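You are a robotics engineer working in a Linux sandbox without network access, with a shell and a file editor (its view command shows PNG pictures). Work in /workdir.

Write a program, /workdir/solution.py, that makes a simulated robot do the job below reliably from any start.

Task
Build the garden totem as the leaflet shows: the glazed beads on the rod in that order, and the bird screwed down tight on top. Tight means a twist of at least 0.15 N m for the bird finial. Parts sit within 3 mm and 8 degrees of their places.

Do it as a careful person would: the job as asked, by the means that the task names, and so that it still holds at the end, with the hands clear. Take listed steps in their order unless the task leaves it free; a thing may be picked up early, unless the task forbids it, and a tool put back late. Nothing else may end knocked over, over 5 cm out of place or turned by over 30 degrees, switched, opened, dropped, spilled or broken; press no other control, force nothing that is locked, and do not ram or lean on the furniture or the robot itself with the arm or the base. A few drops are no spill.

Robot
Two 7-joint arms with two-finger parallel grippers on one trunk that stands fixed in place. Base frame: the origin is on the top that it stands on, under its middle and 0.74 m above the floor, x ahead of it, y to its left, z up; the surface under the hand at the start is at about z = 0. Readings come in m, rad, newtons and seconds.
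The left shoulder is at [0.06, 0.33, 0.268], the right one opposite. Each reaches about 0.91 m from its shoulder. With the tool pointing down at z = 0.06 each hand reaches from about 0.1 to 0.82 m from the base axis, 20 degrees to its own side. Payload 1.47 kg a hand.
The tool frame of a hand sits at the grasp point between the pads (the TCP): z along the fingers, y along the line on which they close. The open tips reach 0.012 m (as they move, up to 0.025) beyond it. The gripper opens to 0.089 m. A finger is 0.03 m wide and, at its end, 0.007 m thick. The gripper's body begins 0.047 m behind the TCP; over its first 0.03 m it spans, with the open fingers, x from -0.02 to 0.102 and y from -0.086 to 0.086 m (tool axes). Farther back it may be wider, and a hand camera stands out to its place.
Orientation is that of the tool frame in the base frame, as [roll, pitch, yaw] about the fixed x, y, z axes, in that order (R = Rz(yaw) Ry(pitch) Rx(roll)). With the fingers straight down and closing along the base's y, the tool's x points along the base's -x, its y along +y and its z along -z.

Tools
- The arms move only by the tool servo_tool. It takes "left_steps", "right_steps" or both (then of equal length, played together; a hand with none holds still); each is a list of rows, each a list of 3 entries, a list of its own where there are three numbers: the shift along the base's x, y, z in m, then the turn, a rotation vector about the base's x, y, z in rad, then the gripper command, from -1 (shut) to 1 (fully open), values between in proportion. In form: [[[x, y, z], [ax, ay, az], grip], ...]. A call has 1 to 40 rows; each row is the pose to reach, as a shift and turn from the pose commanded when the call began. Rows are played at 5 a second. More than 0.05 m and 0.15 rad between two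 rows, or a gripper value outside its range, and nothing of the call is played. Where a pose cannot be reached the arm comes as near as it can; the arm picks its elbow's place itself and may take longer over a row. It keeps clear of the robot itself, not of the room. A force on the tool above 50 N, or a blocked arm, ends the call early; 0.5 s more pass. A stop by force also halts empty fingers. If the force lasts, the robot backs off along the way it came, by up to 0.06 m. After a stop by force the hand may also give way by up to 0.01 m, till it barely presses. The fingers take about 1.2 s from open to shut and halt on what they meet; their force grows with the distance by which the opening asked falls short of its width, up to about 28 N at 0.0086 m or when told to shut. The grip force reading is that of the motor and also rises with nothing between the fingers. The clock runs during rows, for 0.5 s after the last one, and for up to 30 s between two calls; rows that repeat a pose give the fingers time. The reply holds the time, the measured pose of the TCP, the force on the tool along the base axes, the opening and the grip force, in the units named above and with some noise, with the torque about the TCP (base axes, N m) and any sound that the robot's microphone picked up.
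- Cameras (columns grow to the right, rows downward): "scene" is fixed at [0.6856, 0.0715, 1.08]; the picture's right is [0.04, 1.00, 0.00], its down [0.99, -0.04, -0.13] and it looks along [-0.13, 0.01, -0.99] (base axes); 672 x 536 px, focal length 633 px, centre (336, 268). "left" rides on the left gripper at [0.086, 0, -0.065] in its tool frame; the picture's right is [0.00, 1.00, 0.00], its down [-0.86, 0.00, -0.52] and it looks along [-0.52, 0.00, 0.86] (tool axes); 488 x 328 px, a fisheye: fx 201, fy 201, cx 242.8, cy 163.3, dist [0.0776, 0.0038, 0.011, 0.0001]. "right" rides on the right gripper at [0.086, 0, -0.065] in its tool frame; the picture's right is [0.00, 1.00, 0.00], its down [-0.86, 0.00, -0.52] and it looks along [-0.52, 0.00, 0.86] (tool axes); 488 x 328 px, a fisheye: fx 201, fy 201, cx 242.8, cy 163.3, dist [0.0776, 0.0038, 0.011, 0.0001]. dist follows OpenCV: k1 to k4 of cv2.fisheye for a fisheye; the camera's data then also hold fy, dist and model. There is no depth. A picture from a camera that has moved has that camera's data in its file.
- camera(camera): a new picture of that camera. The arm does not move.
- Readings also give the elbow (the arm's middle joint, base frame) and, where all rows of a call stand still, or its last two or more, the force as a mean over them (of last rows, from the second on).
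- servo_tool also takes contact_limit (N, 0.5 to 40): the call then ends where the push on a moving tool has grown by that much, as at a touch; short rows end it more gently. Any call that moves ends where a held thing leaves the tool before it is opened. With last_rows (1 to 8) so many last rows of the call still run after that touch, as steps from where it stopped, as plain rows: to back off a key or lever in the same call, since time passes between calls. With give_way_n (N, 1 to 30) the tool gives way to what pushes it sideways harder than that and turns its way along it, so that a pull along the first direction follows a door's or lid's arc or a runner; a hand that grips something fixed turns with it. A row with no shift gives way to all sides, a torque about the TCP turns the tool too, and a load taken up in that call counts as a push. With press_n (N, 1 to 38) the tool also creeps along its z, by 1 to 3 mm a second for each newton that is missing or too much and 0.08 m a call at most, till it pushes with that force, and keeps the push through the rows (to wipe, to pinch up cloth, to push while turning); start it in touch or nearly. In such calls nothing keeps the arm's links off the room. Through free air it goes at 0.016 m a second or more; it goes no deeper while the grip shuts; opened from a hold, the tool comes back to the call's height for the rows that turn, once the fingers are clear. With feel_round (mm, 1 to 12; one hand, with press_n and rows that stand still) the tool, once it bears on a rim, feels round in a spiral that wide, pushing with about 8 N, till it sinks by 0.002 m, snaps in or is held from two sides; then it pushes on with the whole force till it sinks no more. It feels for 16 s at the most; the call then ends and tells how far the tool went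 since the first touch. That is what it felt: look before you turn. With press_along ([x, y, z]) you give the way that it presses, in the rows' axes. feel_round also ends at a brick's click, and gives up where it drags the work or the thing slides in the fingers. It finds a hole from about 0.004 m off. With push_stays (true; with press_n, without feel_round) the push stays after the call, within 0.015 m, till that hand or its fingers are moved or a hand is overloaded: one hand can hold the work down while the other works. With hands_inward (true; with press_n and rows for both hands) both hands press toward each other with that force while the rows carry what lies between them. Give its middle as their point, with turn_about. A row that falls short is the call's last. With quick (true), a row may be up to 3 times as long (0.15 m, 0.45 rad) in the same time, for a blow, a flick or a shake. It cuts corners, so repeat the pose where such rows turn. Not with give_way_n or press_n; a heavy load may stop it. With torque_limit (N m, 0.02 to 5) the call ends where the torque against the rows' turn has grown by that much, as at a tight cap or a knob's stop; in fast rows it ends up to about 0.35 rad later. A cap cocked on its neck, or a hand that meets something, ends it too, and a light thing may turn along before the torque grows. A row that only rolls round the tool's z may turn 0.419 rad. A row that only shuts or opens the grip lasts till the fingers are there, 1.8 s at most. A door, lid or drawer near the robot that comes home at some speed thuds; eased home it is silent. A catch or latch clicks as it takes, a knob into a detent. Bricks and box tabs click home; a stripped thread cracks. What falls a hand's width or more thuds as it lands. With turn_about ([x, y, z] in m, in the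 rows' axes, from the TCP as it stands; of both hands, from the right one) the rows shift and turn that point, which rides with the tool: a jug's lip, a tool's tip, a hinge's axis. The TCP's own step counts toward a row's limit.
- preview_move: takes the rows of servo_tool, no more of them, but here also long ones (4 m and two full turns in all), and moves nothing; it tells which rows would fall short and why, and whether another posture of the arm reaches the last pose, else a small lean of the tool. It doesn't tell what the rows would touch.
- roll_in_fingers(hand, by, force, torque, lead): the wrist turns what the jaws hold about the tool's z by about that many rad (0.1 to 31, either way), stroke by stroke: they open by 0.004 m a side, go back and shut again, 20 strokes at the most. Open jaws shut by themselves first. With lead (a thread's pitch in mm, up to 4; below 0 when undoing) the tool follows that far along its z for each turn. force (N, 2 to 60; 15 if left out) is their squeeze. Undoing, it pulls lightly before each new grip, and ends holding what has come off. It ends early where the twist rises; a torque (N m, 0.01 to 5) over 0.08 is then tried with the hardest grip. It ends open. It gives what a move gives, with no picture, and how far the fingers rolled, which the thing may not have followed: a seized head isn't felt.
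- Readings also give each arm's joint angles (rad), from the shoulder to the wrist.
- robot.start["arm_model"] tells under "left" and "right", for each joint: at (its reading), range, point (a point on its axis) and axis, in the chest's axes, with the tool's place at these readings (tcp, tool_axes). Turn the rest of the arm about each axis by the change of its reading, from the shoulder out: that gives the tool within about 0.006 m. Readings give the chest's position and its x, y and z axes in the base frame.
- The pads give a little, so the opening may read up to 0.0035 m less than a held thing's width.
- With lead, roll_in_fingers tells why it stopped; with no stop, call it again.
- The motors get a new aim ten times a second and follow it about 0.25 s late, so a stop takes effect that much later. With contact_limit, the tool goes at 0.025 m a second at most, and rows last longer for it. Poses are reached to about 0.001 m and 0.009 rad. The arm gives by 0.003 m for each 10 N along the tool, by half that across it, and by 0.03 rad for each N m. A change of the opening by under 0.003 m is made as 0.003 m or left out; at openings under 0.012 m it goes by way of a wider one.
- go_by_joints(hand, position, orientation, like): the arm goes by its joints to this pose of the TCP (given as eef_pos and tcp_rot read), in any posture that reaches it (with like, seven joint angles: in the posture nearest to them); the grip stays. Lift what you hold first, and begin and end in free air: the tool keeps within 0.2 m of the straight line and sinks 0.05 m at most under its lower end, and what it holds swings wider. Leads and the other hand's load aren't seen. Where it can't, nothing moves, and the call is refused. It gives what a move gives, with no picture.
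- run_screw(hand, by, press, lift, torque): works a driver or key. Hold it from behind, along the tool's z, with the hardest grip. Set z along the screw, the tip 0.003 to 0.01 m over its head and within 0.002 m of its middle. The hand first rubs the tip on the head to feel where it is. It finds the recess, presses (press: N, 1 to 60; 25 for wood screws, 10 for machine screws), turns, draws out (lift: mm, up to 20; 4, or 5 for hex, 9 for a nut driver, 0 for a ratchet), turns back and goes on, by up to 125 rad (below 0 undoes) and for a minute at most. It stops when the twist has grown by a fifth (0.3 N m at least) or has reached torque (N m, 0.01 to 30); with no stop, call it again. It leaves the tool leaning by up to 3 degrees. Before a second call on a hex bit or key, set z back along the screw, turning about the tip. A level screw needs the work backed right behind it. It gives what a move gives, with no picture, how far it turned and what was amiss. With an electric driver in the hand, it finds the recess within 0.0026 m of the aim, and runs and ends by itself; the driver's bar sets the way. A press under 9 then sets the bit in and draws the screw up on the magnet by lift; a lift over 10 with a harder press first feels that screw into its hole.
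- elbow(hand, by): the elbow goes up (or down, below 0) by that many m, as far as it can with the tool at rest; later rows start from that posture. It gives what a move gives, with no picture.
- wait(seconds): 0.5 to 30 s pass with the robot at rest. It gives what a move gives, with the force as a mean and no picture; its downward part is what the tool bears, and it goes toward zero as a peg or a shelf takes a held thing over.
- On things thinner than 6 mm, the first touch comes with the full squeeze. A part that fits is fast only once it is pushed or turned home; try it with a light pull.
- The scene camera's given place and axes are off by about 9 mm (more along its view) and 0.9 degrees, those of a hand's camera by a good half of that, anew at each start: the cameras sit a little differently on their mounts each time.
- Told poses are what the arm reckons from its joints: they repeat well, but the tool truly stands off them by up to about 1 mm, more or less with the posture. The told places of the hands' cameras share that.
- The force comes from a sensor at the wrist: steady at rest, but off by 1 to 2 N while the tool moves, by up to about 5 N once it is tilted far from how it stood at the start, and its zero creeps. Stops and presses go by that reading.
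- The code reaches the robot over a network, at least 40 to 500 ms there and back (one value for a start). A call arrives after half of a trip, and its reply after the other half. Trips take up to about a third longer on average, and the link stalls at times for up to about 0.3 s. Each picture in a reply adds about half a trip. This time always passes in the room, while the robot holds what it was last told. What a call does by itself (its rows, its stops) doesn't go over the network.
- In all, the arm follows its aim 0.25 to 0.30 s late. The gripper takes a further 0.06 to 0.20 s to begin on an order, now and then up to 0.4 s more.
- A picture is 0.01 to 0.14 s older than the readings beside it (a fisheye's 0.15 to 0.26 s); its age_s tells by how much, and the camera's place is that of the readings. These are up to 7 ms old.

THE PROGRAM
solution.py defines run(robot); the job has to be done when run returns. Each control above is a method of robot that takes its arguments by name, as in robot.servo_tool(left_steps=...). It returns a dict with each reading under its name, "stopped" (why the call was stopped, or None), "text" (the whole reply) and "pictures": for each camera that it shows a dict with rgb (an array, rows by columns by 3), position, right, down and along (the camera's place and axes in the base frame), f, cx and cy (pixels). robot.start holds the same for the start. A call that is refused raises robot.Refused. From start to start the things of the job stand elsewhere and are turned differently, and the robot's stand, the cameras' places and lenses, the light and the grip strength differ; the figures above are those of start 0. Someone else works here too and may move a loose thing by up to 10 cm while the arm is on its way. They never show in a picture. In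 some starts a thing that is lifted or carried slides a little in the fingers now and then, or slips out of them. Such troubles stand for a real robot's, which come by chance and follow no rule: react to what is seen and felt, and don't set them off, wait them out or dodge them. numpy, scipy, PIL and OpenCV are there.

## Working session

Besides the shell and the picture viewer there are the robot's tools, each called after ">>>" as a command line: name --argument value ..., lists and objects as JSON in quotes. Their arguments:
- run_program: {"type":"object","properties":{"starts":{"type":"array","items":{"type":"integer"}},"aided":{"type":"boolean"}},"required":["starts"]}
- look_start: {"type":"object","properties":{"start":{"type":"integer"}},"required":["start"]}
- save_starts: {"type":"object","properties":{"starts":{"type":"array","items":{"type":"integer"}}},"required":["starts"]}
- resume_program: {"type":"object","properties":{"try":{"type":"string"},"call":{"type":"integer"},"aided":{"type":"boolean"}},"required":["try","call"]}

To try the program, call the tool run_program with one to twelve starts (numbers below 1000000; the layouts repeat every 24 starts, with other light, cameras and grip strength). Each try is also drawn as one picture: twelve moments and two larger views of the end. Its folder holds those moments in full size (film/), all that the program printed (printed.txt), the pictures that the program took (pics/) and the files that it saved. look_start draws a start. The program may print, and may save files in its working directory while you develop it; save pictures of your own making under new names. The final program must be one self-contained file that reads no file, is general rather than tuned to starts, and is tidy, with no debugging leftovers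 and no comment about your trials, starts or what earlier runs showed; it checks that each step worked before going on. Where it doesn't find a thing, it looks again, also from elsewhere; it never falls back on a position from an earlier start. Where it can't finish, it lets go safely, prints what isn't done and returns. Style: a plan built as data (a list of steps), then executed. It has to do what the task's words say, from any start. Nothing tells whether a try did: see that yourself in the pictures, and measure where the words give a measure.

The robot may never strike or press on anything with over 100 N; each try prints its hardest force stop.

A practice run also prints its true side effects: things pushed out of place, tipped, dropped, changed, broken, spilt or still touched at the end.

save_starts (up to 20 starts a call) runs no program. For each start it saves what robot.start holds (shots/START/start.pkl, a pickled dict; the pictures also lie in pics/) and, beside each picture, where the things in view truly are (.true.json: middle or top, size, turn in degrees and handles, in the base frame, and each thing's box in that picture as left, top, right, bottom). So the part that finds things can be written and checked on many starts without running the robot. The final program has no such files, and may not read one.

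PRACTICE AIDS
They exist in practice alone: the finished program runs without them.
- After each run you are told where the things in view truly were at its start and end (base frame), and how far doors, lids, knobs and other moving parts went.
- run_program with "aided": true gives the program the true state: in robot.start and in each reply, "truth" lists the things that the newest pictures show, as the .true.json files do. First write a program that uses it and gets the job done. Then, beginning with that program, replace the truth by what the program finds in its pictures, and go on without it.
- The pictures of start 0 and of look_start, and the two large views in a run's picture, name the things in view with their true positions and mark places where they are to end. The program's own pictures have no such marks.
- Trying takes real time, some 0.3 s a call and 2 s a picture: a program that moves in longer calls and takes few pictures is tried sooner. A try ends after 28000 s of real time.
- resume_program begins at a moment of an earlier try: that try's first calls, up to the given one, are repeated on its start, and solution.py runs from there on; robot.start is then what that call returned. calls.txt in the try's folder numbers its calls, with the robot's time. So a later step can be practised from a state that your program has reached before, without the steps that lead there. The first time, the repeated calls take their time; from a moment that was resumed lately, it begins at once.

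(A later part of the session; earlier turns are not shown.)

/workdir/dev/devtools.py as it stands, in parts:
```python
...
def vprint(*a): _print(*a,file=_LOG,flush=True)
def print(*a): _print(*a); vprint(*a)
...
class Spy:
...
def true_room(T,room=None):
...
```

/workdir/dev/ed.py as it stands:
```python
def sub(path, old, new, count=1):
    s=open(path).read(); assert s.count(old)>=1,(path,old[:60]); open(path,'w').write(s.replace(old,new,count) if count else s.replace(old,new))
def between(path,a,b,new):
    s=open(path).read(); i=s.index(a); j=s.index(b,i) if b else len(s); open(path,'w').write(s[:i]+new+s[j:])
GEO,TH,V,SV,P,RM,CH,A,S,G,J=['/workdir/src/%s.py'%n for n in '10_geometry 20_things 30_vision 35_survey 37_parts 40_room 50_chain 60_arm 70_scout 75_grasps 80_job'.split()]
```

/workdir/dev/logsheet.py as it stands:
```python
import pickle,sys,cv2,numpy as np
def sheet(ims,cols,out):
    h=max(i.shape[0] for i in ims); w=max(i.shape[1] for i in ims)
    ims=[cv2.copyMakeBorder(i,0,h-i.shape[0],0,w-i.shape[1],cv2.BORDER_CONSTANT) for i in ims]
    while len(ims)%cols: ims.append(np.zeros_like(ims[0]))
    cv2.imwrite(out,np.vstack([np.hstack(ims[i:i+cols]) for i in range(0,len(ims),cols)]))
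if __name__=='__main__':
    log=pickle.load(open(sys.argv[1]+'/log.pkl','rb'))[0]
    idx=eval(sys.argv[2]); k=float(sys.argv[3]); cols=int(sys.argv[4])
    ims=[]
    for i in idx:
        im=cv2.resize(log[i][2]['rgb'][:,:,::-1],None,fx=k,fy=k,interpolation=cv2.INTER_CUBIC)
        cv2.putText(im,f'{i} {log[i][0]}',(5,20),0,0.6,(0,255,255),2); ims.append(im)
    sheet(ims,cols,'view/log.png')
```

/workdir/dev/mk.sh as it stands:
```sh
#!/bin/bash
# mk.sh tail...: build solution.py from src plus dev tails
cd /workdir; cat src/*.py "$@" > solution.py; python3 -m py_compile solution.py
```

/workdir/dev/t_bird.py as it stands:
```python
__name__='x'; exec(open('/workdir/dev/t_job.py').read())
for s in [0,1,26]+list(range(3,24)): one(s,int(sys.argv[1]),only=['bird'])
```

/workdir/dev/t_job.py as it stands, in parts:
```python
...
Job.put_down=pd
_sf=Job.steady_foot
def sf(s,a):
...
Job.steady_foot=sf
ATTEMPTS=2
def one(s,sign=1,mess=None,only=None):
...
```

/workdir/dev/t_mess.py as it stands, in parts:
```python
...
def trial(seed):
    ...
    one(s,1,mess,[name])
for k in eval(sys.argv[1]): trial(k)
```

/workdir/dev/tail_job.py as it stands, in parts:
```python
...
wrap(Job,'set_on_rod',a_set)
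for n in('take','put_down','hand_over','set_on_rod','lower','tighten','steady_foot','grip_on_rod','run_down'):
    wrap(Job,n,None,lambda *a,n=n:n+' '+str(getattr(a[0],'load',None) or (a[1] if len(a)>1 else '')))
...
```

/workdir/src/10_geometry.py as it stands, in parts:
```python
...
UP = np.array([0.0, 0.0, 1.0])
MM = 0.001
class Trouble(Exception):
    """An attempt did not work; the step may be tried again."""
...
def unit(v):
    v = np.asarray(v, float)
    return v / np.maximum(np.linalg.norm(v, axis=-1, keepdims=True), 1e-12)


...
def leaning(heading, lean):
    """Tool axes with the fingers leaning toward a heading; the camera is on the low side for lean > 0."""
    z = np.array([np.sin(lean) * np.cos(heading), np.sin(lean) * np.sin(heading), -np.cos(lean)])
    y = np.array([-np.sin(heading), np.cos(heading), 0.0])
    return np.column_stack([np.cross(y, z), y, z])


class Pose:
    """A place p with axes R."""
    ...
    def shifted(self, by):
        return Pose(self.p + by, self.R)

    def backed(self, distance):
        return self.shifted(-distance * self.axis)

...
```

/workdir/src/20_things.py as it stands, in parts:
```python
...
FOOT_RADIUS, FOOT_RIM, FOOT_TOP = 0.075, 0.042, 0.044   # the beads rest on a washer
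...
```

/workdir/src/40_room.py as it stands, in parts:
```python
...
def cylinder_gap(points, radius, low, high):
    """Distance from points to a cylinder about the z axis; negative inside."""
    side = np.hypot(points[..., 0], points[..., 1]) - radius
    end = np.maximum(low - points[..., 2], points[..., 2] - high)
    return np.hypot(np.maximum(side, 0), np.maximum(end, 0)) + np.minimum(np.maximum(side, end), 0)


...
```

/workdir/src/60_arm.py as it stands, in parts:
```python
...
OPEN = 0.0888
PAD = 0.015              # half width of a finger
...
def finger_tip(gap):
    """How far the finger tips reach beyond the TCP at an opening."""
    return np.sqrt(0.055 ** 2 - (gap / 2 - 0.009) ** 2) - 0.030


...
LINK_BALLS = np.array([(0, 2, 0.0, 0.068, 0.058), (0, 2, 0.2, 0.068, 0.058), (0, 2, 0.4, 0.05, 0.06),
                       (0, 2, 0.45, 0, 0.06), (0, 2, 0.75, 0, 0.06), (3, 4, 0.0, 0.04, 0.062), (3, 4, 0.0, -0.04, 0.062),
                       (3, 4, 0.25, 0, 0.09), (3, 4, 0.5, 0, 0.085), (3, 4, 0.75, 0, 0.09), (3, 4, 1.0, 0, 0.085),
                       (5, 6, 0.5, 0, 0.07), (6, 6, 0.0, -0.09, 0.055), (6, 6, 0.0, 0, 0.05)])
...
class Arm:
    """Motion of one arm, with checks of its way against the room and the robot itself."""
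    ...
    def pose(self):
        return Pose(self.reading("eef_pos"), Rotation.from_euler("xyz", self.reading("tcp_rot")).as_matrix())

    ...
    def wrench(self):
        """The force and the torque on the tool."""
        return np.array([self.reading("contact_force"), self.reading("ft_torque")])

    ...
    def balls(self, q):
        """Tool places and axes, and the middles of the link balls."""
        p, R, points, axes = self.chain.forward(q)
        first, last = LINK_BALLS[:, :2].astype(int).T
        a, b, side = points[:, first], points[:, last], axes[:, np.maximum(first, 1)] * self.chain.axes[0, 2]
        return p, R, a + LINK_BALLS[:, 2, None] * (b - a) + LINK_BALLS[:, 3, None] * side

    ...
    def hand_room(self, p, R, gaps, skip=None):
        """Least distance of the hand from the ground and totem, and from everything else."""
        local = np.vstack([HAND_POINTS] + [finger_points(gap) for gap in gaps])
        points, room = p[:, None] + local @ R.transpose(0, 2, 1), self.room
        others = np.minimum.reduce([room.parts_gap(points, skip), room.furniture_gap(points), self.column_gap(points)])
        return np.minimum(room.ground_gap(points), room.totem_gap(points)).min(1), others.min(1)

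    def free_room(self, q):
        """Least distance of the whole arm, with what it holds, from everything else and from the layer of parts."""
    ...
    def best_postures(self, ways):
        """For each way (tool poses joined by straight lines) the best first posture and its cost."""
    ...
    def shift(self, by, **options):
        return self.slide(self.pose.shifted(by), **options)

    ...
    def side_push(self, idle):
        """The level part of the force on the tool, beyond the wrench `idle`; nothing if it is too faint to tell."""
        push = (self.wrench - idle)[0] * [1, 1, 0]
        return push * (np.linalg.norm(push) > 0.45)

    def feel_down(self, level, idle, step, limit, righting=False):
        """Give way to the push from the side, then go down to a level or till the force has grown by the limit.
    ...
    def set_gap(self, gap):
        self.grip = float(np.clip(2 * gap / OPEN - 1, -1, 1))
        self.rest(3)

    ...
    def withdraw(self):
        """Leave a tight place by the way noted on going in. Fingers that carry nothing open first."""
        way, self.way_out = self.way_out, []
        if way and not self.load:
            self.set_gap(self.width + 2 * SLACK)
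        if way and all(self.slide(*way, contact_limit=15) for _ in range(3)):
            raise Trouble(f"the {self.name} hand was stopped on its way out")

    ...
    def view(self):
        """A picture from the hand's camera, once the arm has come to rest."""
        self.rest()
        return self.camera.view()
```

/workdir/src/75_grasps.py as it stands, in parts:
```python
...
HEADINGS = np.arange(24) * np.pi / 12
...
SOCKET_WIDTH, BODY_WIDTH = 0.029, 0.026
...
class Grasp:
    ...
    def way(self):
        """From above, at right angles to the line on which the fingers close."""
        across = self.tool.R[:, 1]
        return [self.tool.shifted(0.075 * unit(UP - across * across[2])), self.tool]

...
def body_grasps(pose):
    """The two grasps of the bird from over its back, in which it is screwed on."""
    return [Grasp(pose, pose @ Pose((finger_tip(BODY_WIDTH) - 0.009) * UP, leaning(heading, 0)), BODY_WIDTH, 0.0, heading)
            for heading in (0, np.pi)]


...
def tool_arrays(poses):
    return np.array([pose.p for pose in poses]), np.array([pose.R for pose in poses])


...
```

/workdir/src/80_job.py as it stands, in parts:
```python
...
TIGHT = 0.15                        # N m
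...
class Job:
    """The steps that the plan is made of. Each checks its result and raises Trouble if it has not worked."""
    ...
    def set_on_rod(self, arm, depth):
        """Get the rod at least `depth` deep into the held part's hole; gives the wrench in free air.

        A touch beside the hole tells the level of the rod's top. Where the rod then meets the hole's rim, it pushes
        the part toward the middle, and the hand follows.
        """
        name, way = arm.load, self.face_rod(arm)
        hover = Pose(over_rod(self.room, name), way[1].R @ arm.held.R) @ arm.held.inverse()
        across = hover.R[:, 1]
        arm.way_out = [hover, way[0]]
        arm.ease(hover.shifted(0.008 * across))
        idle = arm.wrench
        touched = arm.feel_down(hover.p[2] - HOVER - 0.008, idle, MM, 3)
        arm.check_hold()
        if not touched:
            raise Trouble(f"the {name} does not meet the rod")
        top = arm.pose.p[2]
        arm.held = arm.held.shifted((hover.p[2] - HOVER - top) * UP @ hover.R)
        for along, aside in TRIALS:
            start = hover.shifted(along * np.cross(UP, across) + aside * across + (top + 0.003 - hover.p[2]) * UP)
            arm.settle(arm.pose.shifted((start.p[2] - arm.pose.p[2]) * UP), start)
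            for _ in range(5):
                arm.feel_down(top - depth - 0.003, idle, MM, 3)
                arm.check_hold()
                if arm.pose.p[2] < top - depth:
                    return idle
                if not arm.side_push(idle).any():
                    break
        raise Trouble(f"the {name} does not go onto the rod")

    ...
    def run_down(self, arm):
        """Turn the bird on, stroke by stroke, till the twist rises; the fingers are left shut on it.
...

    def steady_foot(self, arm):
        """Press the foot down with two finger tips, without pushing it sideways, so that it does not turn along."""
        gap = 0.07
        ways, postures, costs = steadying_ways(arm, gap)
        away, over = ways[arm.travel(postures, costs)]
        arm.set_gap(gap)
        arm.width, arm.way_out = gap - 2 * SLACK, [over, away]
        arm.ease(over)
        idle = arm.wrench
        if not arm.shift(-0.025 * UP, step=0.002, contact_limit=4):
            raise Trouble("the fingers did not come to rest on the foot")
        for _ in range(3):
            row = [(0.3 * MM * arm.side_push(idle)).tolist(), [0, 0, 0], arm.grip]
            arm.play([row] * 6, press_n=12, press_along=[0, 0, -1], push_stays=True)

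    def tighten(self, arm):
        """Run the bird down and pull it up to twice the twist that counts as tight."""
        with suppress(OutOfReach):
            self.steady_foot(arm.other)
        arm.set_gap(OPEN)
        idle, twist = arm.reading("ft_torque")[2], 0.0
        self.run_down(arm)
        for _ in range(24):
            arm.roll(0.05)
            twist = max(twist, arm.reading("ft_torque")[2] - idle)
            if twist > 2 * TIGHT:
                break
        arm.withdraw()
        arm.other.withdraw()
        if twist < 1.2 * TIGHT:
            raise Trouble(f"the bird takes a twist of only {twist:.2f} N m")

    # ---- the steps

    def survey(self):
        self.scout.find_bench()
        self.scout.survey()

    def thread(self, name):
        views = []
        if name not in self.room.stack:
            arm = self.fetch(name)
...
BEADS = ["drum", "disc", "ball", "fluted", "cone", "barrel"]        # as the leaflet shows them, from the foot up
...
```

```bash
cd /workdir && cat > dev/t8.py <<'E'
import sys; src=open('dev/t_mess.py').read().replace("for k in eval(sys.argv[1]): trial(k)",""); exec(src)
def steadying_ways(arm,gap):
    room, ways = arm.room, []
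    for heading in HEADINGS:
        for lean in (-1.0, -1.15, -1.3):
            R = leaning(heading, lean)
            tips = room.foot.p + (FOOT_RIM + 0.012) * UP - 0.042 * unit(R[:, 2] * [1, 1, 0])
            over = Pose(tips - R @ [-PAD, 0, finger_tip(gap)], R)
            ways.append([over.backed(0.08).shifted(0.02 * UP), over])
    costs, postures = arm.best_postures(ways)
    totem, others = arm.hand_room(*tool_arrays([way[1] for way in ways]), [gap])
    sweep = (cylinder_gap(arm.balls(postures)[2] - room.foot.p, 0.14, 0.27, 0.5) - LINK_BALLS[:, 4]).min(1)
    print('\nfoot',room.foot.p,'other q',arm.other.q)
    for k in np.flatnonzero(np.isfinite(costs)): print(k//3,k%3,'cost %.1f totem %.0f others %.0f sweep %.0f free %.0f'%(costs[k],totem[k]*1e3,others[k]*1e3,sweep[k]*1e3,arm.free_room(postures[k:k+1])[0]*1e3),postures[k])
    return ways, postures, np.where((totem > 0.008) & (others > 0.008) & (sweep > 0.04), costs, np.inf)
for k in eval(sys.argv[1]): trial(k)
E
OMP_NUM_THREADS=1 python3 dev/t8.py "[103,114,118,127]" bird moved | cut -c1-150
```

```text
# 103 bird moved tilt 75 [-0.14  0.1 ] :: 
foot [0.46 0.18 0.  ] other q [ 0.16 -0.17  0.18  2.12  0.03  1.2  -1.51]
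13 0 cost 1.5 totem 12 others 62 sweep 61 free 13 [ 0.79  0.31  0.5   2.19 -1.68  0.91  2.3 ]
14 0 cost 1.7 totem 12 others 84 sweep 60 free 13 [ 0.54  0.19  0.56  2.34 -2.06  0.62  2.39]
14 1 cost 2.8 totem 12 others 82 sweep 86 free 13 [ 1.22  0.2  -0.05  2.4  -2.22  0.75  2.68]
15 0 cost 2.8 totem 12 others 91 sweep 55 free 13 [ 0.58  0.14  0.36  2.34 -2.69  0.36  2.75]
13 1 bird:r c1.2 g3 o99 | bird:l c0.0 g52 o99 | NOSTEADY legs 19 t 10
# 114 bird moved tilt 96 [-0.2   0.02] :: 
foot [0.56 0.18 0.  ] other q [-0.66  0.28  1.06  1.74 -0.25  1.27  1.77]
10 0 cost 1.6 totem 12 others 97 sweep 64 free 13 [ 1.15  1.2   0.32  0.71 -1.25  1.66  1.99]
11 0 cost 0.8 totem 12 others 86 sweep 64 free 13 [ 0.98  0.8   0.37  1.42 -1.35  1.35  2.13]
11 1 cost 1.5 totem 12 others 76 sweep 94 free 15 [ 1.08  0.86  0.3   1.42 -1.44  1.43  2.23]
12 0 cost 0.6 totem 12 others 60 sweep 64 free 13 [ 0.83  0.57  0.4   1.81 -1.53  1.06  2.17]
12 1 cost 0.6 totem 12 others 48 sweep 92 free 43 [ 0.94  0.62  0.34  1.83 -1.66  1.18  2.33]
12 2 cost 1.2 totem 12 others 31 sweep 122 free 26 [ 1.04  0.69  0.28  1.84 -1.75  1.31  2.46]
13 0 cost 0.7 totem 12 others 53 sweep 63 free 13 [ 0.65  0.42  0.43  2.04 -1.81  0.78  2.22]
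13 1 cost 0.7 totem 12 others 39 sweep 90 free 43 [ 0.74  0.45  0.39  2.1  -1.99  0.94  2.43]
13 2 cost 1.4 totem 12 others 24 sweep 120 free 26 [ 0.83  0.52  0.36  2.14 -2.11  1.14  2.59]
14 0 cost 1.3 totem 12 others 57 sweep 61 free 13 [ 0.43  0.35  0.48  2.13 -2.22  0.5   2.35]
14 1 cost 1.5 totem 12 others 44 sweep 87 free 40 [ 0.46  0.36  0.5   2.23 -2.44  0.73  2.58]
14 2 cost 2.2 totem 12 others 38 sweep 118 free 26 [ 0.51  0.42  0.49  2.31 -2.57  0.99  2.72]
16 0 cost 1.7 totem 12 others 84 sweep 59 free 13 [ 0.99  0.32 -0.27  2.12  2.29  0.42 -2.44]
3 1 bird:l c0.0 g6 o99 | bird:r c0.0 g77 o97 | DOWN tilt0 | bird:l c0.0 g18 o99 legs 30 t 9
# 118 bird moved tilt 94 [-0.21 -0.03] :: 
foot [0.56 0.18 0.  ] other q [ 0.4   0.15 -0.13  1.75  0.02  1.24  1.58]
10 0 cost 1.7 totem 12 others 34 sweep 64 free 13 [ 1.15  1.19  0.32  0.71 -1.25  1.66  1.99]
11 0 cost 0.8 totem 12 others 27 sweep 64 free 13 [ 0.98  0.8   0.37  1.43 -1.35  1.35  2.14]
11 1 cost 1.2 totem 12 others 23 sweep 94 free 32 [ 1.08  0.86  0.3   1.42 -1.44  1.43  2.23]
11 2 cost 1.7 totem 12 others 20 sweep 124 free 13 [ 1.17  0.94  0.24  1.39 -1.51  1.52  2.31]
12 0 cost 0.8 totem 12 others 20 sweep 64 free 13 [ 0.83  0.57  0.4   1.81 -1.53  1.06  2.18]
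12 1 cost 0.8 totem 12 others 11 sweep 92 free 43 [ 0.94  0.62  0.34  1.83 -1.66  1.18  2.33]
12 2 cost 1.4 totem 12 others 2 sweep 122 free 26 [ 1.04  0.69  0.28  1.84 -1.75  1.31  2.46]
13 0 cost 1.1 totem 12 others 19 sweep 63 free 13 [ 0.65  0.42  0.43  2.04 -1.81  0.78  2.22]
13 1 cost 1.0 totem 12 others 9 sweep 90 free 43 [ 0.75  0.45  0.39  2.1  -1.99  0.94  2.43]
13 2 cost 1.6 totem 12 others 2 sweep 120 free 26 [ 0.83  0.52  0.36  2.14 -2.11  1.14  2.59]
14 0 cost 1.8 totem 12 others 13 sweep 61 free 13 [ 0.43  0.35  0.48  2.13 -2.22  0.5   2.35]
14 1 cost 2.2 totem 12 others 6 sweep 88 free 30 [ 0.46  0.36  0.5   2.23 -2.44  0.73  2.58]
14 2 cost 3.3 totem 12 others -1 sweep 117 free 26 [ 1.08  0.38 -0.08  2.29 -2.53  0.88  2.89]
9 1 bird:l c0.0 g6 o99 | bird:r c0.0 g78 o99 | DOWN tilt0 | bird:l c0.0 g18 o90 legs 32 t 10
# 127 bird moved tilt 109 [-0.26 -0.08] :: 
foot [0.56 0.18 0.  ] other q [ 2.35 -0.38 -1.88  1.74 -0.38  1.3  -1.54]
10 0 cost 1.5 totem 12 others 110 sweep 64 free 13 [ 1.15  1.19  0.33  0.71 -1.25  1.66  2.  ]
11 0 cost 0.5 totem 12 others 98 sweep 64 free 13 [ 0.98  0.8   0.37  1.43 -1.35  1.35  2.14]
11 1 cost 1.0 totem 12 others 88 sweep 94 free 32 [ 1.08  0.86  0.3   1.42 -1.44  1.43  2.23]
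11 2 cost 1.5 totem 12 others 76 sweep 124 free 13 [ 1.17  0.94  0.24  1.39 -1.51  1.52  2.31]
12 0 cost 0.5 totem 12 others 73 sweep 64 free 13 [ 0.83  0.57  0.4   1.81 -1.53  1.06  2.18]
12 1 cost 0.6 totem 12 others 60 sweep 92 free 43 [ 0.94  0.61  0.34  1.83 -1.66  1.18  2.33]
12 2 cost 1.1 totem 12 others 40 sweep 122 free 26 [ 1.04  0.69  0.28  1.84 -1.75  1.31  2.46]
13 0 cost 0.6 totem 12 others 71 sweep 63 free 13 [ 0.65  0.42  0.44  2.04 -1.81  0.78  2.22]
13 1 cost 0.6 totem 12 others 57 sweep 90 free 43 [ 0.74  0.45  0.39  2.1  -1.99  0.94  2.43]
13 2 cost 1.3 totem 12 others 35 sweep 120 free 26 [ 0.83  0.52  0.36  2.14 -2.11  1.14  2.59]
14 0 cost 0.8 totem 12 others 79 sweep 61 free 13 [ 0.43  0.35  0.48  2.13 -2.22  0.5   2.35]
14 1 cost 1.0 totem 12 others 67 sweep 87 free 43 [ 0.46  0.36  0.5   2.23 -2.44  0.73  2.58]
14 2 cost 1.9 totem 12 others 50 sweep 118 free 26 [ 0.51  0.42  0.49  2.31 -2.57  0.99  2.72]
15 0 cost 1.9 totem 12 others 103 sweep 64 free 12 [ 0.26  0.55  0.69  2.36  0.38 -0.74 -0.53]
16 0 cost 1.7 totem 12 others 83 sweep 59 free 13 [ 0.99  0.32 -0.27  2.12  2.29  0.42 -2.44]
12 1 bird:r c0.0 g11 o99 | bird:l c0.0 g93 o99 legs 22 t 8
```

```bash
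cd /workdir && cat > dev/exp_press.py <<'E'
def run(robot):
    spy=Spy(robot); log,T,calls,S=pickle.load(open('/workdir/runs/019_start3/log.pkl','rb'))
    spy.start=dict(S,**robot.start); spy.start['arm_model']=S['arm_model']
    job=Job(spy); room=true_room(log[60][4],job.room); room.stack=BEADS+['bird']; arm=job.arms[0]; arm.grip=-1.
    arm.view()
    def show(t): print(t,[(spy.truth[n]['centre'],spy.truth[n]['yaw'],spy.truth[n]['tilt']) for n in('foot','bird') if n in spy.truth],arm.pose.p,arm.wrench.ravel())
    arm.set_gap(OPEN); show('open')
    _roll=arm.roll
    def roll(a,*k,**kk):
        r=_roll(a,*k,**kk)
        if a>0: show('roll %.2f'%a)
        return r
    arm.roll=roll
    job.run_down(arm)
    for _ in range(14):
        arm.roll(0.05,press_n=15,push_stays=True)
        if arm.wrench[1,2]>.5: break
    arm.set_gap(OPEN); show('open'); arm.shift(.07*UP); show('up')
E
dev/mk.sh dev/devtools.py dev/exp_press.py
```

```text
(no output)
```

>>> resume_program --try "019_start3" --call 355 --aided true

```text
start 3: the program crashed; ended at 688 s after 7 calls; force stops 0; side effects: totem bird on the floor; picture: runs/022_start3/film.png
truly, at the start (base frame, m): ribbed drum bead middle [0.426, 0.362, 0.026], turned -92.0 degrees; disc bead middle [0.842, 0.341, 0.02], turned 107.0 degrees; ball bead middle [0.62, 0.07, 0.032], turned -81.0 degrees; fluted bead middle [0.574, 0.351, 0.019], turned -117.0 degrees; cone bead middle [0.437, 0.146, 0.029], turned 162.0 degrees; barrel bead middle [0.684, 0.223, 0.025], turned -160.0 degrees; bird finial middle [0.319, 0.201, 0.026], turned -130.0 degrees; garden totem leaflet middle [0.591, -0.125, 0.133], turned -177.0 degrees; totem foot middle [0.56, 0.185, 0.12], turned -180.0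 degrees; totem ware board middle [0.56, 0.205, 0.006], turned -180.0 degrees
truly, at the end (base frame, m): ribbed drum bead middle [0.56, 0.184, 0.063], turned -128.0 degrees; disc bead middle [0.561, 0.185, 0.09], turned 58.0 degrees; ball bead middle [0.561, 0.185, 0.118], turned 114.0 degrees; fluted bead middle [0.56, 0.185, 0.147], turned -165.0 degrees; cone bead middle [0.56, 0.185, 0.173], turned 162.0 degrees; barrel bead middle [0.56, 0.184, 0.202], turned -177.0 degrees; bird finial middle [1.336, 1.338, -0.726], turned -146.0 degrees; totem foot middle [0.56, 0.185, 0.12], turned 180.0 degrees; totem ware board middle [0.56, 0.205, 0.006], turned -180.0 degrees; lozenge bead middle [0.805, 0.135, 0.029], turned -180.0 degrees; garden totem leaflet middle [0.591, -0.125, 0.133], turned -177.0 degrees
open [([0.56, 0.185, 0.12], 180.0, 0), ([1.365, 1.313, -0.711], -127.0, 163)] [0.5599 0.1831 0.2725] [-0.1  -0.1   0.6   0.01  0.    0.  ]
Traceback (most recent call last):
  File "solution.py", line 1894, in run
    job.run_down(arm)
    ~~~~~~~~~~~~^^^^^
  File "solution.py", line 1706, in run_down
    raise Trouble("the fingers did not close on the bird as expected")
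<run_path>.Trouble: the fingers did not close on the bird as expected
```

```bash
cd /workdir && cut -c1-220 runs/022_start3/log.txt | head; tail -12 runs/022_start3/calls.txt | cut -c1-200; awk '/>> set_on_rod bird/{f=1} f' runs/019_start3/log.txt | cut -c1-160 | head -24; python3 dev/logsheet.py runs/021_start3 "[0,1,2]" 0.8 3; ls runs/022_start3/pics
```

```text
   [1] servo l t=677.0 p=[0.5599, 0.183, 0.2727] F=[-0.5, -0.5, 0.8] T=[0.0, 0.0, 0.0] gap=0.0276 g=28.3   
   [2] pic 0 left 
   [3] servo l t=679.6 p=[0.5599, 0.1831, 0.2725] F=[-0.1, -0.1, 0.6] T=[0.01, 0.0, 0.0] gap=0.0888 g=0.1   heard: thud
open [([0.56, 0.185, 0.12], 180.0, 0), ([1.365, 1.313, -0.711], -127.0, 163)] [0.5599 0.1831 0.2725] [-0.1  -0.1   0.6   0.01  0.    0.  ]
   [4] servo l t=681.0 p=[0.5599, 0.1831, 0.2725] F=[-0.2, -0.2, 0.4] T=[0.02, -0.02, -0.01] gap=0.0888 g=0.1   
   [5] servo l t=683.7 p=[0.56, 0.1833, 0.2727] F=[-0.1, -0.2, 0.5] T=[0.03, -0.01, 0.0] gap=0.0888 g=0.0   
   [6] servo l t=685.1 p=[0.5603, 0.1832, 0.2662] F=[0.0, -0.4, 0.5] T=[0.05, 0.0, 0.01] gap=0.0888 g=0.0   
   [7] servo l t=688.0 p=[0.5603, 0.1832, 0.2662] F=[-0.1, -0.4, 0.4] T=[0.05, -0.01, 0.01] gap=0.0 g=22.8   
351 677.3 s servo_tool
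352 679.7 s servo_tool
353 681.5 s servo_tool
354 683.6 s servo_tool
355 675.9 s servo_tool
356 677.0 s servo_tool
357 677.2 s camera
358 679.6 s servo_tool
359 681.0 s servo_tool
360 683.7 s servo_tool
361 685.1 s servo_tool
362 688.0 s servo_tool
>> set_on_rod bird t=651 call 337
   [338] go_by l t=652.9 p=[0.539, 0.1476, 0.3082] F=[-0.3, -0.4, 0.2] T=[0.03, -0.04, 0.02] gap=0.0276 g=27.5 [-0.1   0.13  0.5   1.67 -0.06  1.36 -1.68] dq=0.
## slid bird set_on_rod bird call 338 [-0.8  0.6  2.2] tilt 1
   [339] servo l t=654.0 p=[0.5391, 0.1476, 0.3081] F=[-0.4, -0.1, 0.1] T=[0.01, -0.05, 0.01] gap=0.0276 g=27.9   
   [340] pic 64 left set_on_rod bird
## foot True left q 0.58 err [0.8 0.2 0. ] kept [ 0.4 -0.9  0. ]
   [341] servo l t=657.6 p=[0.5529, 0.1875, 0.2827] F=[-0.2, -0.3, 0.2] T=[0.02, -0.03, 0.0] gap=0.0276 g=28.0   
   [342] servo l t=661.3 p=[0.5536, 0.1872, 0.2727] F=[-0.7, -0.1, 1.2] T=[0.01, -0.09, 0.01] gap=0.0276 g=27.8   stopped in row 15 (left hand): the force on th
   [343] servo l t=662.8 p=[0.5601, 0.1831, 0.275] F=[-0.6, -0.2, -0.1] T=[0.01, -0.09, 0.0] gap=0.0276 g=27.9   
## slid bird set_on_rod bird call 343 [-1.7  0.2  0.2] tilt 1
   [344] servo l t=664.1 p=[0.56, 0.184, 0.2766] F=[-0.5, -0.3, -0.2] T=[0.04, -0.08, 0.01] gap=0.0276 g=28.4   
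   [345] servo l t=666.7 p=[0.5593, 0.1839, 0.2704] F=[-0.5, -0.3, 0.1] T=[0.03, -0.06, 0.01] gap=0.0276 g=28.0   stopped in row 9 (left hand): the force on the
   [346] servo l t=668.2 p=[0.5591, 0.182, 0.2758] F=[-0.3, -0.2, -0.1] T=[0.02, -0.04, 0.02] gap=0.0276 g=28.1   
   [347] servo l t=669.5 p=[0.559, 0.1808, 0.2764] F=[-0.3, -0.3, -0.1] T=[0.03, -0.03, 0.01] gap=0.0276 g=28.5   
   [348] servo l t=672.0 p=[0.5592, 0.1814, 0.2717] F=[-0.3, 0.1, 0.8] T=[0.09, -0.05, 0.01] gap=0.0276 g=28.1   stopped in row 9 (left hand): the force on the 
   [349] servo l t=673.5 p=[0.5613, 0.186, 0.2762] F=[-0.1, -0.6, -0.2] T=[0.07, -0.02, 0.01] gap=0.0276 g=28.0   
   [350] servo l t=675.8 p=[0.5617, 0.1857, 0.2727] F=[-0.5, -0.3, 1.2] T=[0.05, -0.02, 0.0] gap=0.0276 g=27.9   stopped in row 8 (left hand): the force on the 
   [351] servo l t=677.3 p=[0.5581, 0.1854, 0.2761] F=[-0.3, -0.2, -0.1] T=[0.03, -0.04, 0.0] gap=0.0276 g=28.3   
   [352] servo l t=679.7 p=[0.5585, 0.1846, 0.2714] F=[-0.1, -0.8, 1.1] T=[0.01, -0.06, 0.01] gap=0.0276 g=28.2   stopped in row 9 (left hand): the force on the
   [353] servo l t=681.5 p=[0.5582, 0.1839, 0.2702] F=[2.1, -1.6, -0.6] T=[-0.01, -0.11, 0.0] gap=0.0276 g=28.1   stopped in row 5 (left hand): the force on the
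   [354] servo l t=683.6 p=[0.5593, 0.1834, 0.2674] F=[1.0, -1.9, -0.2] T=[0.09, 0.1, 0.01] gap=0.0276 g=27.9   stopped in row 7 (left hand): the force on the t
## entered bird calls 17 off [-0.9 -0.3]
   [355] servo l t=685.6 p=[0.5593, 0.1834, 0.2674] F=[0.2, -1.0, 1.1] T=[0.05, 0.0, 0.0] gap=0.0276 g=28.0   stopped in row 6 (left hand): the force on the too
>> tighten  t=686 call 355
407_left.json
407_left.png
```

```bash
cd /workdir && python3 - <<'E'
exec(open('dev/ed.py').read())
sub(J,'''                if not arm.side_push(idle).any():
''','''                if arm.pose.p[2] > top - 1.3 * MM and not arm.side_push(idle).any():
''')
E
cat > dev/exp_press.py <<'E'
def run(robot):
    spy=Spy(robot); log,T,calls,S=pickle.load(open('/workdir/runs/019_start3/log.pkl','rb'))
    spy.start=dict(S,**robot.start); spy.start['arm_model']=S['arm_model']
    job=Job(spy); room=true_room(log[60][4],job.room); room.stack=list(BEADS); arm=job.arms[0]; arm.grip=-1.
    room.loose={}; room.leaflet_doubt=.01; job.scout.sight_foot=lambda v:True
    arm.load,arm.width,arm.held='bird',BODY_WIDTH,body_grasps(Pose([0,0,0]))[0].held
    def show(t): print(t,[(spy.truth[n]['centre'],spy.truth[n]['yaw'],spy.truth[n]['tilt']) for n in('foot','bird') if n in spy.truth],arm.pose.p,arm.wrench.ravel().round(2).tolist())
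    idle=job.set_on_rod(arm,.0033); arm.feel_down(arm.pose.p[2]-.002,idle,MM,3); show('in')
    room.stack.append('bird'); arm.load=None
    arm.set_gap(OPEN); show('open')
    _roll=arm.roll
    def roll(a,*k,**kk):
        r=_roll(a,*k,**kk)
        if a>0: show('roll %.2f'%a)
        return r
    arm.roll=roll
    job.run_down(arm)
    for _ in range(14):
        arm.roll(0.05,press_n=15,push_stays=True)
        if arm.wrench[1,2]>.5: break
    arm.set_gap(OPEN); show('open'); arm.shift(.07*UP); show('up')
E
dev/mk.sh dev/devtools.py dev/exp_press.py
```

```text
(no output)
```

>>> resume_program --try "019_start3" --call 337 --aided true

```text
start 3: the program crashed; ended at 678 s after 19 calls; force stops 0; side effects: totem bird is still touched; picture: runs/023_start3/film.png
truly, at the start (base frame, m): ribbed drum bead middle [0.426, 0.362, 0.026], turned -92.0 degrees; disc bead middle [0.842, 0.341, 0.02], turned 107.0 degrees; ball bead middle [0.62, 0.07, 0.032], turned -81.0 degrees; fluted bead middle [0.574, 0.351, 0.019], turned -117.0 degrees; cone bead middle [0.437, 0.146, 0.029], turned 162.0 degrees; barrel bead middle [0.684, 0.223, 0.025], turned -160.0 degrees; bird finial middle [0.319, 0.201, 0.026], turned -130.0 degrees; garden totem leaflet middle [0.591, -0.125, 0.133], turned -177.0 degrees; totem foot middle [0.56, 0.185, 0.12], turned -180.0 degrees; totem ware board middle [0.56, 0.205, 0.006], turned -180.0 degrees
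truly, at the end (base frame, m): ribbed drum bead middle [0.56, 0.184, 0.063], turned -128.0 degrees; disc bead middle [0.561, 0.185, 0.09], turned 58.0 degrees; ball bead middle [0.561, 0.185, 0.118], turned 114.0 degrees; fluted bead middle [0.56, 0.185, 0.147], turned -165.0 degrees; cone bead middle [0.56, 0.185, 0.173], turned 162.0 degrees; barrel bead middle [0.561, 0.184, 0.202], turned -176.0 degrees; bird finial middle [0.567, 0.197, 0.255], turned 59.0 degrees; totem foot middle [0.56, 0.185, 0.12], turned 180.0 degrees; totem ware board middle [0.56, 0.205, 0.006], turned -180.0 degrees; lozenge bead middle [0.805, 0.135, 0.029], turned -180.0 degrees; garden totem leaflet middle [0.591, -0.125, 0.133], turned -177.0 degrees
Traceback (most recent call last):
  File "solution.py", line 1888, in run
    idle=job.set_on_rod(arm,.0033); arm.feel_down(arm.pose.p[2]-.002,idle,MM,3); show('in')
  File "solution.py", line 1652, in set_on_rod
    raise Trouble(f"the {name} does not go onto the rod")
<run_path>.Trouble: the bird does not go onto the rod
```

```bash
cd /workdir && mkdir -p dev/old && cp -r src dev/old/src_two_hand && python3 - <<'E'
exec(open('dev/ed.py').read())
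between(J,"    def steady_foot","    # ---- the steps\n",'''    def tighten(self, arm):
        """Run the bird down and pull it up to twice the twist that counts as tight.

        For the last part the hand presses down on the totem, so that the foot does not turn along.
        """
        arm.set_gap(OPEN)
        idle, twist = arm.wrench, 0.0
        self.run_down(arm)
        for _ in range(16):
            arm.roll(0.05, press_n=15, push_stays=True)
            twist = max(twist, (arm.wrench - idle)[1, 2])
            if twist > 2 * TIGHT:
                break
        arm.withdraw()
        if twist < 1.3 * TIGHT:
            raise Trouble(f"the bird takes a twist of only {twist:.2f} N m")

''')
between(G,"\n\ndef steadying_ways",None,"")
T='/workdir/dev/tail_job.py'
sub(T,"'tighten','steady_foot',","'tighten',")
sub(T,"def run(robot):",'''_roll=Arm.roll
def roll(s,a,*k,**kk):
    r=_roll(s,a,*k,**kk); T=s.robot.truth
    if a>0: vprint('## roll %.2f'%a,[(T[n]['centre'],T[n]['yaw'],T[n]['tilt']) for n in('foot','bird')],s.robot.fresh,s.pose.p,s.wrench.ravel().round(2).tolist())
    return r
Arm.roll=roll
def run(robot):''')
T='/workdir/dev/t_job.py'
between(T,"_sf=Job.steady_foot","ATTEMPTS=2","")
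E
tail -5 src/75_grasps.py; OMP_NUM_THREADS=1 python3 dev/t_job.py "[13]"; dev/mk.sh dev/devtools.py dev/tail_job.py
```

```text
            gives.append([give, give.backed(0.12)])
    give_costs, postures = giver.best_postures(gives)
    near = np.minimum.reduce([giver.free_room(postures), way_room(giver, gives), way_room(taker, takes)])
    costs = give_costs + taker.best_postures(takes)[0] + [8 * way[0].p[2] for way in gives]
    return postures, np.where(near > TRAVEL_ROOM, costs, np.inf)
13 1 drum:l40 c2.6 g3 o28 | disc:l40 c1.2 g5 o20 | ball:l40 c1.1 g3 o33 | flut:l33 c2.5 g2 o50 | cone:r33 c3.7 g2 o85 | barr:l75 c0.6 g5 o29 | bird:l c2.2 g3 o99 | bird:r c0.0 g103 o99 | DOWN tilt0 | bird:l c0.0 g18 o99 legs 67 t 19
```

>>> run_program --starts '[96,103,37,40,62,82]' --aided true

```text
start 96: the program ran to its end; ended at 752 s after 408 calls; force stops 0; side effects: none; picture: runs/024_start96/film.png
truly, at the start (base frame, m): ribbed drum bead middle [0.613, 0.242, 0.026], turned -73.0 degrees; disc bead middle [0.532, -0.253, 0.02], turned -142.0 degrees; ball bead middle [0.28, -0.08, 0.023], turned -84.0 degrees; fluted bead middle [0.492, 0.288, 0.021], turned 75.0 degrees; cone bead middle [0.61, 0.093, 0.024], turned -113.0 degrees; barrel bead middle [0.404, -0.075, 0.025], turned 92.0 degrees; bird finial middle [0.391, 0.366, 0.015], turned 44.0 degrees; lozenge bead middle [0.385, -0.205, 0.029], turned 90.0 degrees; totem foot middle [0.435, 0.04, 0.12], turned 90.0 degrees; garden totem leaflet middle [0.165, 0.035, 0.133], turned 91.0 degrees; totem ware board middle [0.455, 0.04, 0.006], turned 90.0 degrees
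truly, at the end (base frame, m): ribbed drum bead middle [0.436, 0.04, 0.063], turned 128.0 degrees; disc bead middle [0.436, 0.041, 0.09], turned -177.0 degrees; ball bead middle [0.436, 0.04, 0.118], turned -170.0 degrees; fluted bead middle [0.436, 0.04, 0.147], turned 138.0 degrees; cone bead middle [0.436, 0.04, 0.172], turned 177.0 degrees; barrel bead middle [0.435, 0.04, 0.202], turned 66.0 degrees; bird finial middle [0.435, 0.041, 0.242], turned -52.0 degrees
Trouble in the step 'put the disc bead on the rod': the right hand was stopped in row 3 (right hand): the force on the tool changed by as much as was asked; the commanded pose now lies on the row's line, as far along as the tool got
Trouble in the step 'screw the bird down tight': the bird has slipped out of the fingers
The totem is built and the bird is tight.
t 752.1 calls 407 pics 59 cpu 33

start 103: the program ran to its end; ended at 771 s after 394 calls; force stops 0; side effects: none; picture: runs/024_start103/film.png
truly, at the start (base frame, m): ribbed drum bead middle [0.613, 0.266, 0.026], turned -57.0 degrees; disc bead middle [0.585, -0.085, 0.02], turned -114.0 degrees; ball bead middle [0.331, -0.029, 0.032], turned 102.0 degrees; fluted bead middle [0.55, 0.061, 0.021], turned 92.0 degrees; cone bead middle [0.58, 0.385, 0.029], turned -87.0 degrees; barrel bead middle [0.524, -0.25, 0.017], turned 166.0 degrees; bird finial middle [0.394, 0.384, 0.026], turned 174.0 degrees; totem foot middle [0.435, 0.09, 0.12], turned 90.0 degrees; totem ware board middle [0.455, 0.09, 0.006], turned 90.0 degrees; lozenge bead middle [0.385, -0.155, 0.029], turned 90.0 degrees; garden totem leaflet middle [0.187, 0.012, 0.133], turned 89.0 degrees
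truly, at the end (base frame, m): ribbed drum bead middle [0.435, 0.09, 0.063], turned 167.0 degrees; disc bead middle [0.436, 0.089, 0.09], turned -119.0 degrees; ball bead middle [0.436, 0.09, 0.118], turned 73.0 degrees; fluted bead middle [0.436, 0.09, 0.147], turned 108.0 degrees; cone bead middle [0.435, 0.09, 0.172], turned -74.0 degrees; barrel bead middle [0.435, 0.09, 0.202], turned 142.0 degrees; bird finial middle [0.435, 0.09, 0.242], turned 77.0 degrees
The totem is built and the bird is tight.
t 770.8 calls 392 pics 54 cpu 31

start 37: the program ran to its end; ended at 1060 s after 477 calls; force stops 0; side effects: none; picture: runs/024_start37/film.png
truly, at the start (base frame, m): ribbed drum bead middle [0.113, 0.133, 0.019], turned -38.0 degrees; disc bead middle [0.78, 0.327, 0.017], turned -56.0 degrees; ball bead middle [0.618, 0.295, 0.032], turned -165.0 degrees; fluted bead middle [0.525, 0.341, 0.021], turned -141.0 degrees; cone bead middle [0.229, 0.15, 0.029], turned 73.0 degrees; barrel bead middle [0.5, 0.037, 0.017], turned 169.0 degrees; bird finial middle [0.397, 0.356, 0.021], turned -40.0 degrees; garden totem leaflet middle [0.448, -0.123, 0.133], turned 175.0 degrees; totem foot middle [0.46, 0.185, 0.12], turned -180.0 degrees; totem ware board middle [0.46, 0.205, 0.006], turned -180.0 degrees; lozenge bead middle [0.705, 0.135, 0.029], turned -180.0 degrees
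truly, at the end (base frame, m): ribbed drum bead middle [0.461, 0.184, 0.063], turned 174.0 degrees; disc bead middle [0.46, 0.185, 0.09], turned 1.0 degrees; ball bead middle [0.461, 0.186, 0.118], turned -152.0 degrees; fluted bead middle [0.461, 0.185, 0.147], turned 144.0 degrees; cone bead middle [0.461, 0.185, 0.172], turned 117.0 degrees; barrel bead middle [0.461, 0.185, 0.202], turned -141.0 degrees; bird finial middle [0.46, 0.185, 0.242], turned 42.0 degrees; garden totem leaflet middle [0.448, -0.123, 0.133], turned 175.0 degrees
Trouble in the step 'put the drum bead on the rod': the drum has slipped out of the fingers
Trouble in the step 'put the drum bead on the rod': the fingers did not close on the drum as expected
The totem is built and the bird is tight.
t 1059.5 calls 471 pics 67 cpu 58

start 40: the program ran to its end; ended at 874 s after 416 calls; force stops 0; side effects: none; picture: runs/024_start40/film.png
truly, at the start (base frame, m): ribbed drum bead middle [0.58, 0.05, 0.031], turned -10.0 degrees; disc bead middle [0.361, -0.162, 0.02], turned -144.0 degrees; ball bead middle [0.502, -0.167, 0.032], turned 91.0 degrees; fluted bead middle [0.593, 0.238, 0.021], turned -173.0 degrees; cone bead middle [0.617, -0.082, 0.022], turned 121.0 degrees; barrel bead middle [0.577, -0.376, 0.013], turned 99.0 degrees; bird finial middle [0.456, 0.161, 0.026], turned -3.0 degrees; lozenge bead middle [0.385, -0.255, 0.029], turned 90.0 degrees; totem foot middle [0.435, -0.01, 0.12], turned 90.0 degrees; totem ware board middle [0.455, -0.01, 0.006], turned 90.0 degrees; garden totem leaflet middle [0.193, 0.004, 0.133], turned 88.0 degrees
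truly, at the end (base frame, m): ribbed drum bead middle [0.436, -0.011, 0.063], turned -25.0 degrees; disc bead middle [0.436, -0.011, 0.09], turned -143.0 degrees; ball bead middle [0.436, -0.01, 0.118], turned -119.0 degrees; fluted bead middle [0.435, -0.01, 0.147], turned 156.0 degrees; cone bead middle [0.436, -0.01, 0.172], turned -148.0 degrees; barrel bead middle [0.436, -0.011, 0.202], turned 38.0 degrees; bird finial middle [0.436, -0.01, 0.242], turned -157.0 degrees; totem foot middle [0.436, -0.011, 0.12], turned 90.0 degrees; totem ware board middle [0.455, -0.01, 0.006], turned 90.0 degrees; garden totem leaflet middle [0.193, -0.009, 0.133], turned 89.0 degrees; lozenge bead middle [0.385, -0.255, 0.029], turned 90.0 degrees
Trouble in the step 'screw the bird down tight': the bird is not to be made out in the fingers
Trouble in the step 'screw the bird down tight': there is no way to look at the totem
Trouble in the step 'screw the bird down tight': there is no way to look at the totem
Trouble in the step 'screw the bird down tight': there is no way to look at the totem
Trouble in the step 'screw the bird down tight': there is no way to look at the totem
Trouble in the step 'screw the bird down tight': there is no way to look at the totem
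Trouble in the step 'screw the bird down tight': there is no way to look at the totem
Trouble in the step 'screw the bird down tight': there is no way to look at the totem
Trouble in the step 'screw the bird down tight': there is no way to look at the totem
Trouble in the step 'screw the bird down tight': there is no way to look at the totem
Trouble in the step 'take the hands away': the left arm finds no clear way
Trouble in the step 'take the hands away': the left arm finds no clear way
Trouble in the step 'take the hands away': the left arm finds no clear way
Trouble in the step 'take the hands away': the left arm finds no clear way
Trouble in the step 'take the hands away': the left arm finds no clear way
Trouble in the step 'take the hands away': the left arm finds no clear way
Trouble in the step 'take the hands away': the left arm finds no clear way
Trouble in the step 'take the hands away': the left arm finds no clear way
Trouble in the step 'take the hands away': the left arm finds no clear way
Trouble in the step 'take the hands away': the left arm finds no clear way
Not done: screw the bird down tight
t 874.1 calls 414 pics 58 cpu 87

start 62: the program ran to its end; ended at 847 s after 434 calls; force stops 0; side effects: none; picture: runs/024_start62/film.png
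truly, at the start (base frame, m): ribbed drum bead middle [0.647, -0.091, 0.031], turned 69.0 degrees; disc bead middle [0.17, -0.274, 0.02], turned 173.0 degrees; ball bead middle [0.448, -0.322, 0.032], turned -158.0 degrees; fluted bead middle [0.701, -0.355, 0.017], turned 78.0 degrees; cone bead middle [0.539, -0.363, 0.023], turned 156.0 degrees; barrel bead middle [0.372, -0.327, 0.025], turned -132.0 degrees; bird finial middle [0.767, -0.118, 0.017], turned -75.0 degrees; garden totem leaflet middle [0.433, 0.126, 0.133], turned -6.0 degrees; totem foot middle [0.44, -0.185, 0.12], turned 0.0 degrees; totem ware board middle [0.44, -0.205, 0.006], turned 0.0 degrees; lozenge bead middle [0.195, -0.135, 0.029], turned 0.0 degrees
truly, at the end (base frame, m): ribbed drum bead middle [0.442, -0.185, 0.063], turned 84.0 degrees; disc bead middle [0.441, -0.185, 0.09], turned 143.0 degrees; ball bead middle [0.441, -0.185, 0.118], turned -177.0 degrees; fluted bead middle [0.441, -0.186, 0.147], turned 93.0 degrees; cone bead middle [0.441, -0.186, 0.172], turned -170.0 degrees; barrel bead middle [0.441, -0.185, 0.202], turned -41.0 degrees; bird finial middle [0.44, -0.186, 0.242], turned -3.0 degrees; garden totem leaflet middle [0.433, 0.126, 0.133], turned -6.0 degrees
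The totem is built and the bird is tight.
t 846.5 calls 433 pics 61 cpu 40

start 82: the program ran to its end; ended at 788 s after 405 calls; force stops 0; side effects: none; picture: runs/024_start82/film.png
truly, at the start (base frame, m): ribbed drum bead middle [0.574, 0.129, 0.031], turned 36.0 degrees; disc bead middle [0.465, -0.045, 0.02], turned 164.0 degrees; ball bead middle [0.619, -0.031, 0.022], turned 175.0 degrees; fluted bead middle [0.47, 0.327, 0.021], turned -142.0 degrees; cone bead middle [0.4, 0.25, 0.029], turned 90.0 degrees; barrel bead middle [0.575, 0.239, 0.025], turned -131.0 degrees; bird finial middle [0.3, 0.314, 0.016], turned 77.0 degrees; lozenge bead middle [0.385, -0.155, 0.029], turned 90.0 degrees; totem foot middle [0.435, 0.09, 0.12], turned 90.0 degrees; totem ware board middle [0.455, 0.09, 0.006], turned 90.0 degrees
truly, at the end (base frame, m): ribbed drum bead middle [0.436, 0.091, 0.063], turned 21.0 degrees; disc bead middle [0.437, 0.09, 0.09], turned 150.0 degrees; ball bead middle [0.436, 0.091, 0.118], turned -172.0 degrees; fluted bead middle [0.436, 0.091, 0.147], turned -82.0 degrees; cone bead middle [0.436, 0.09, 0.172], turned 91.0 degrees; barrel bead middle [0.435, 0.09, 0.202], turned -102.0 degrees; bird finial middle [0.436, 0.09, 0.242], turned 114.0 degrees
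The totem is built and the bird is tight.
t 787.7 calls 404 pics 55 cpu 35
```

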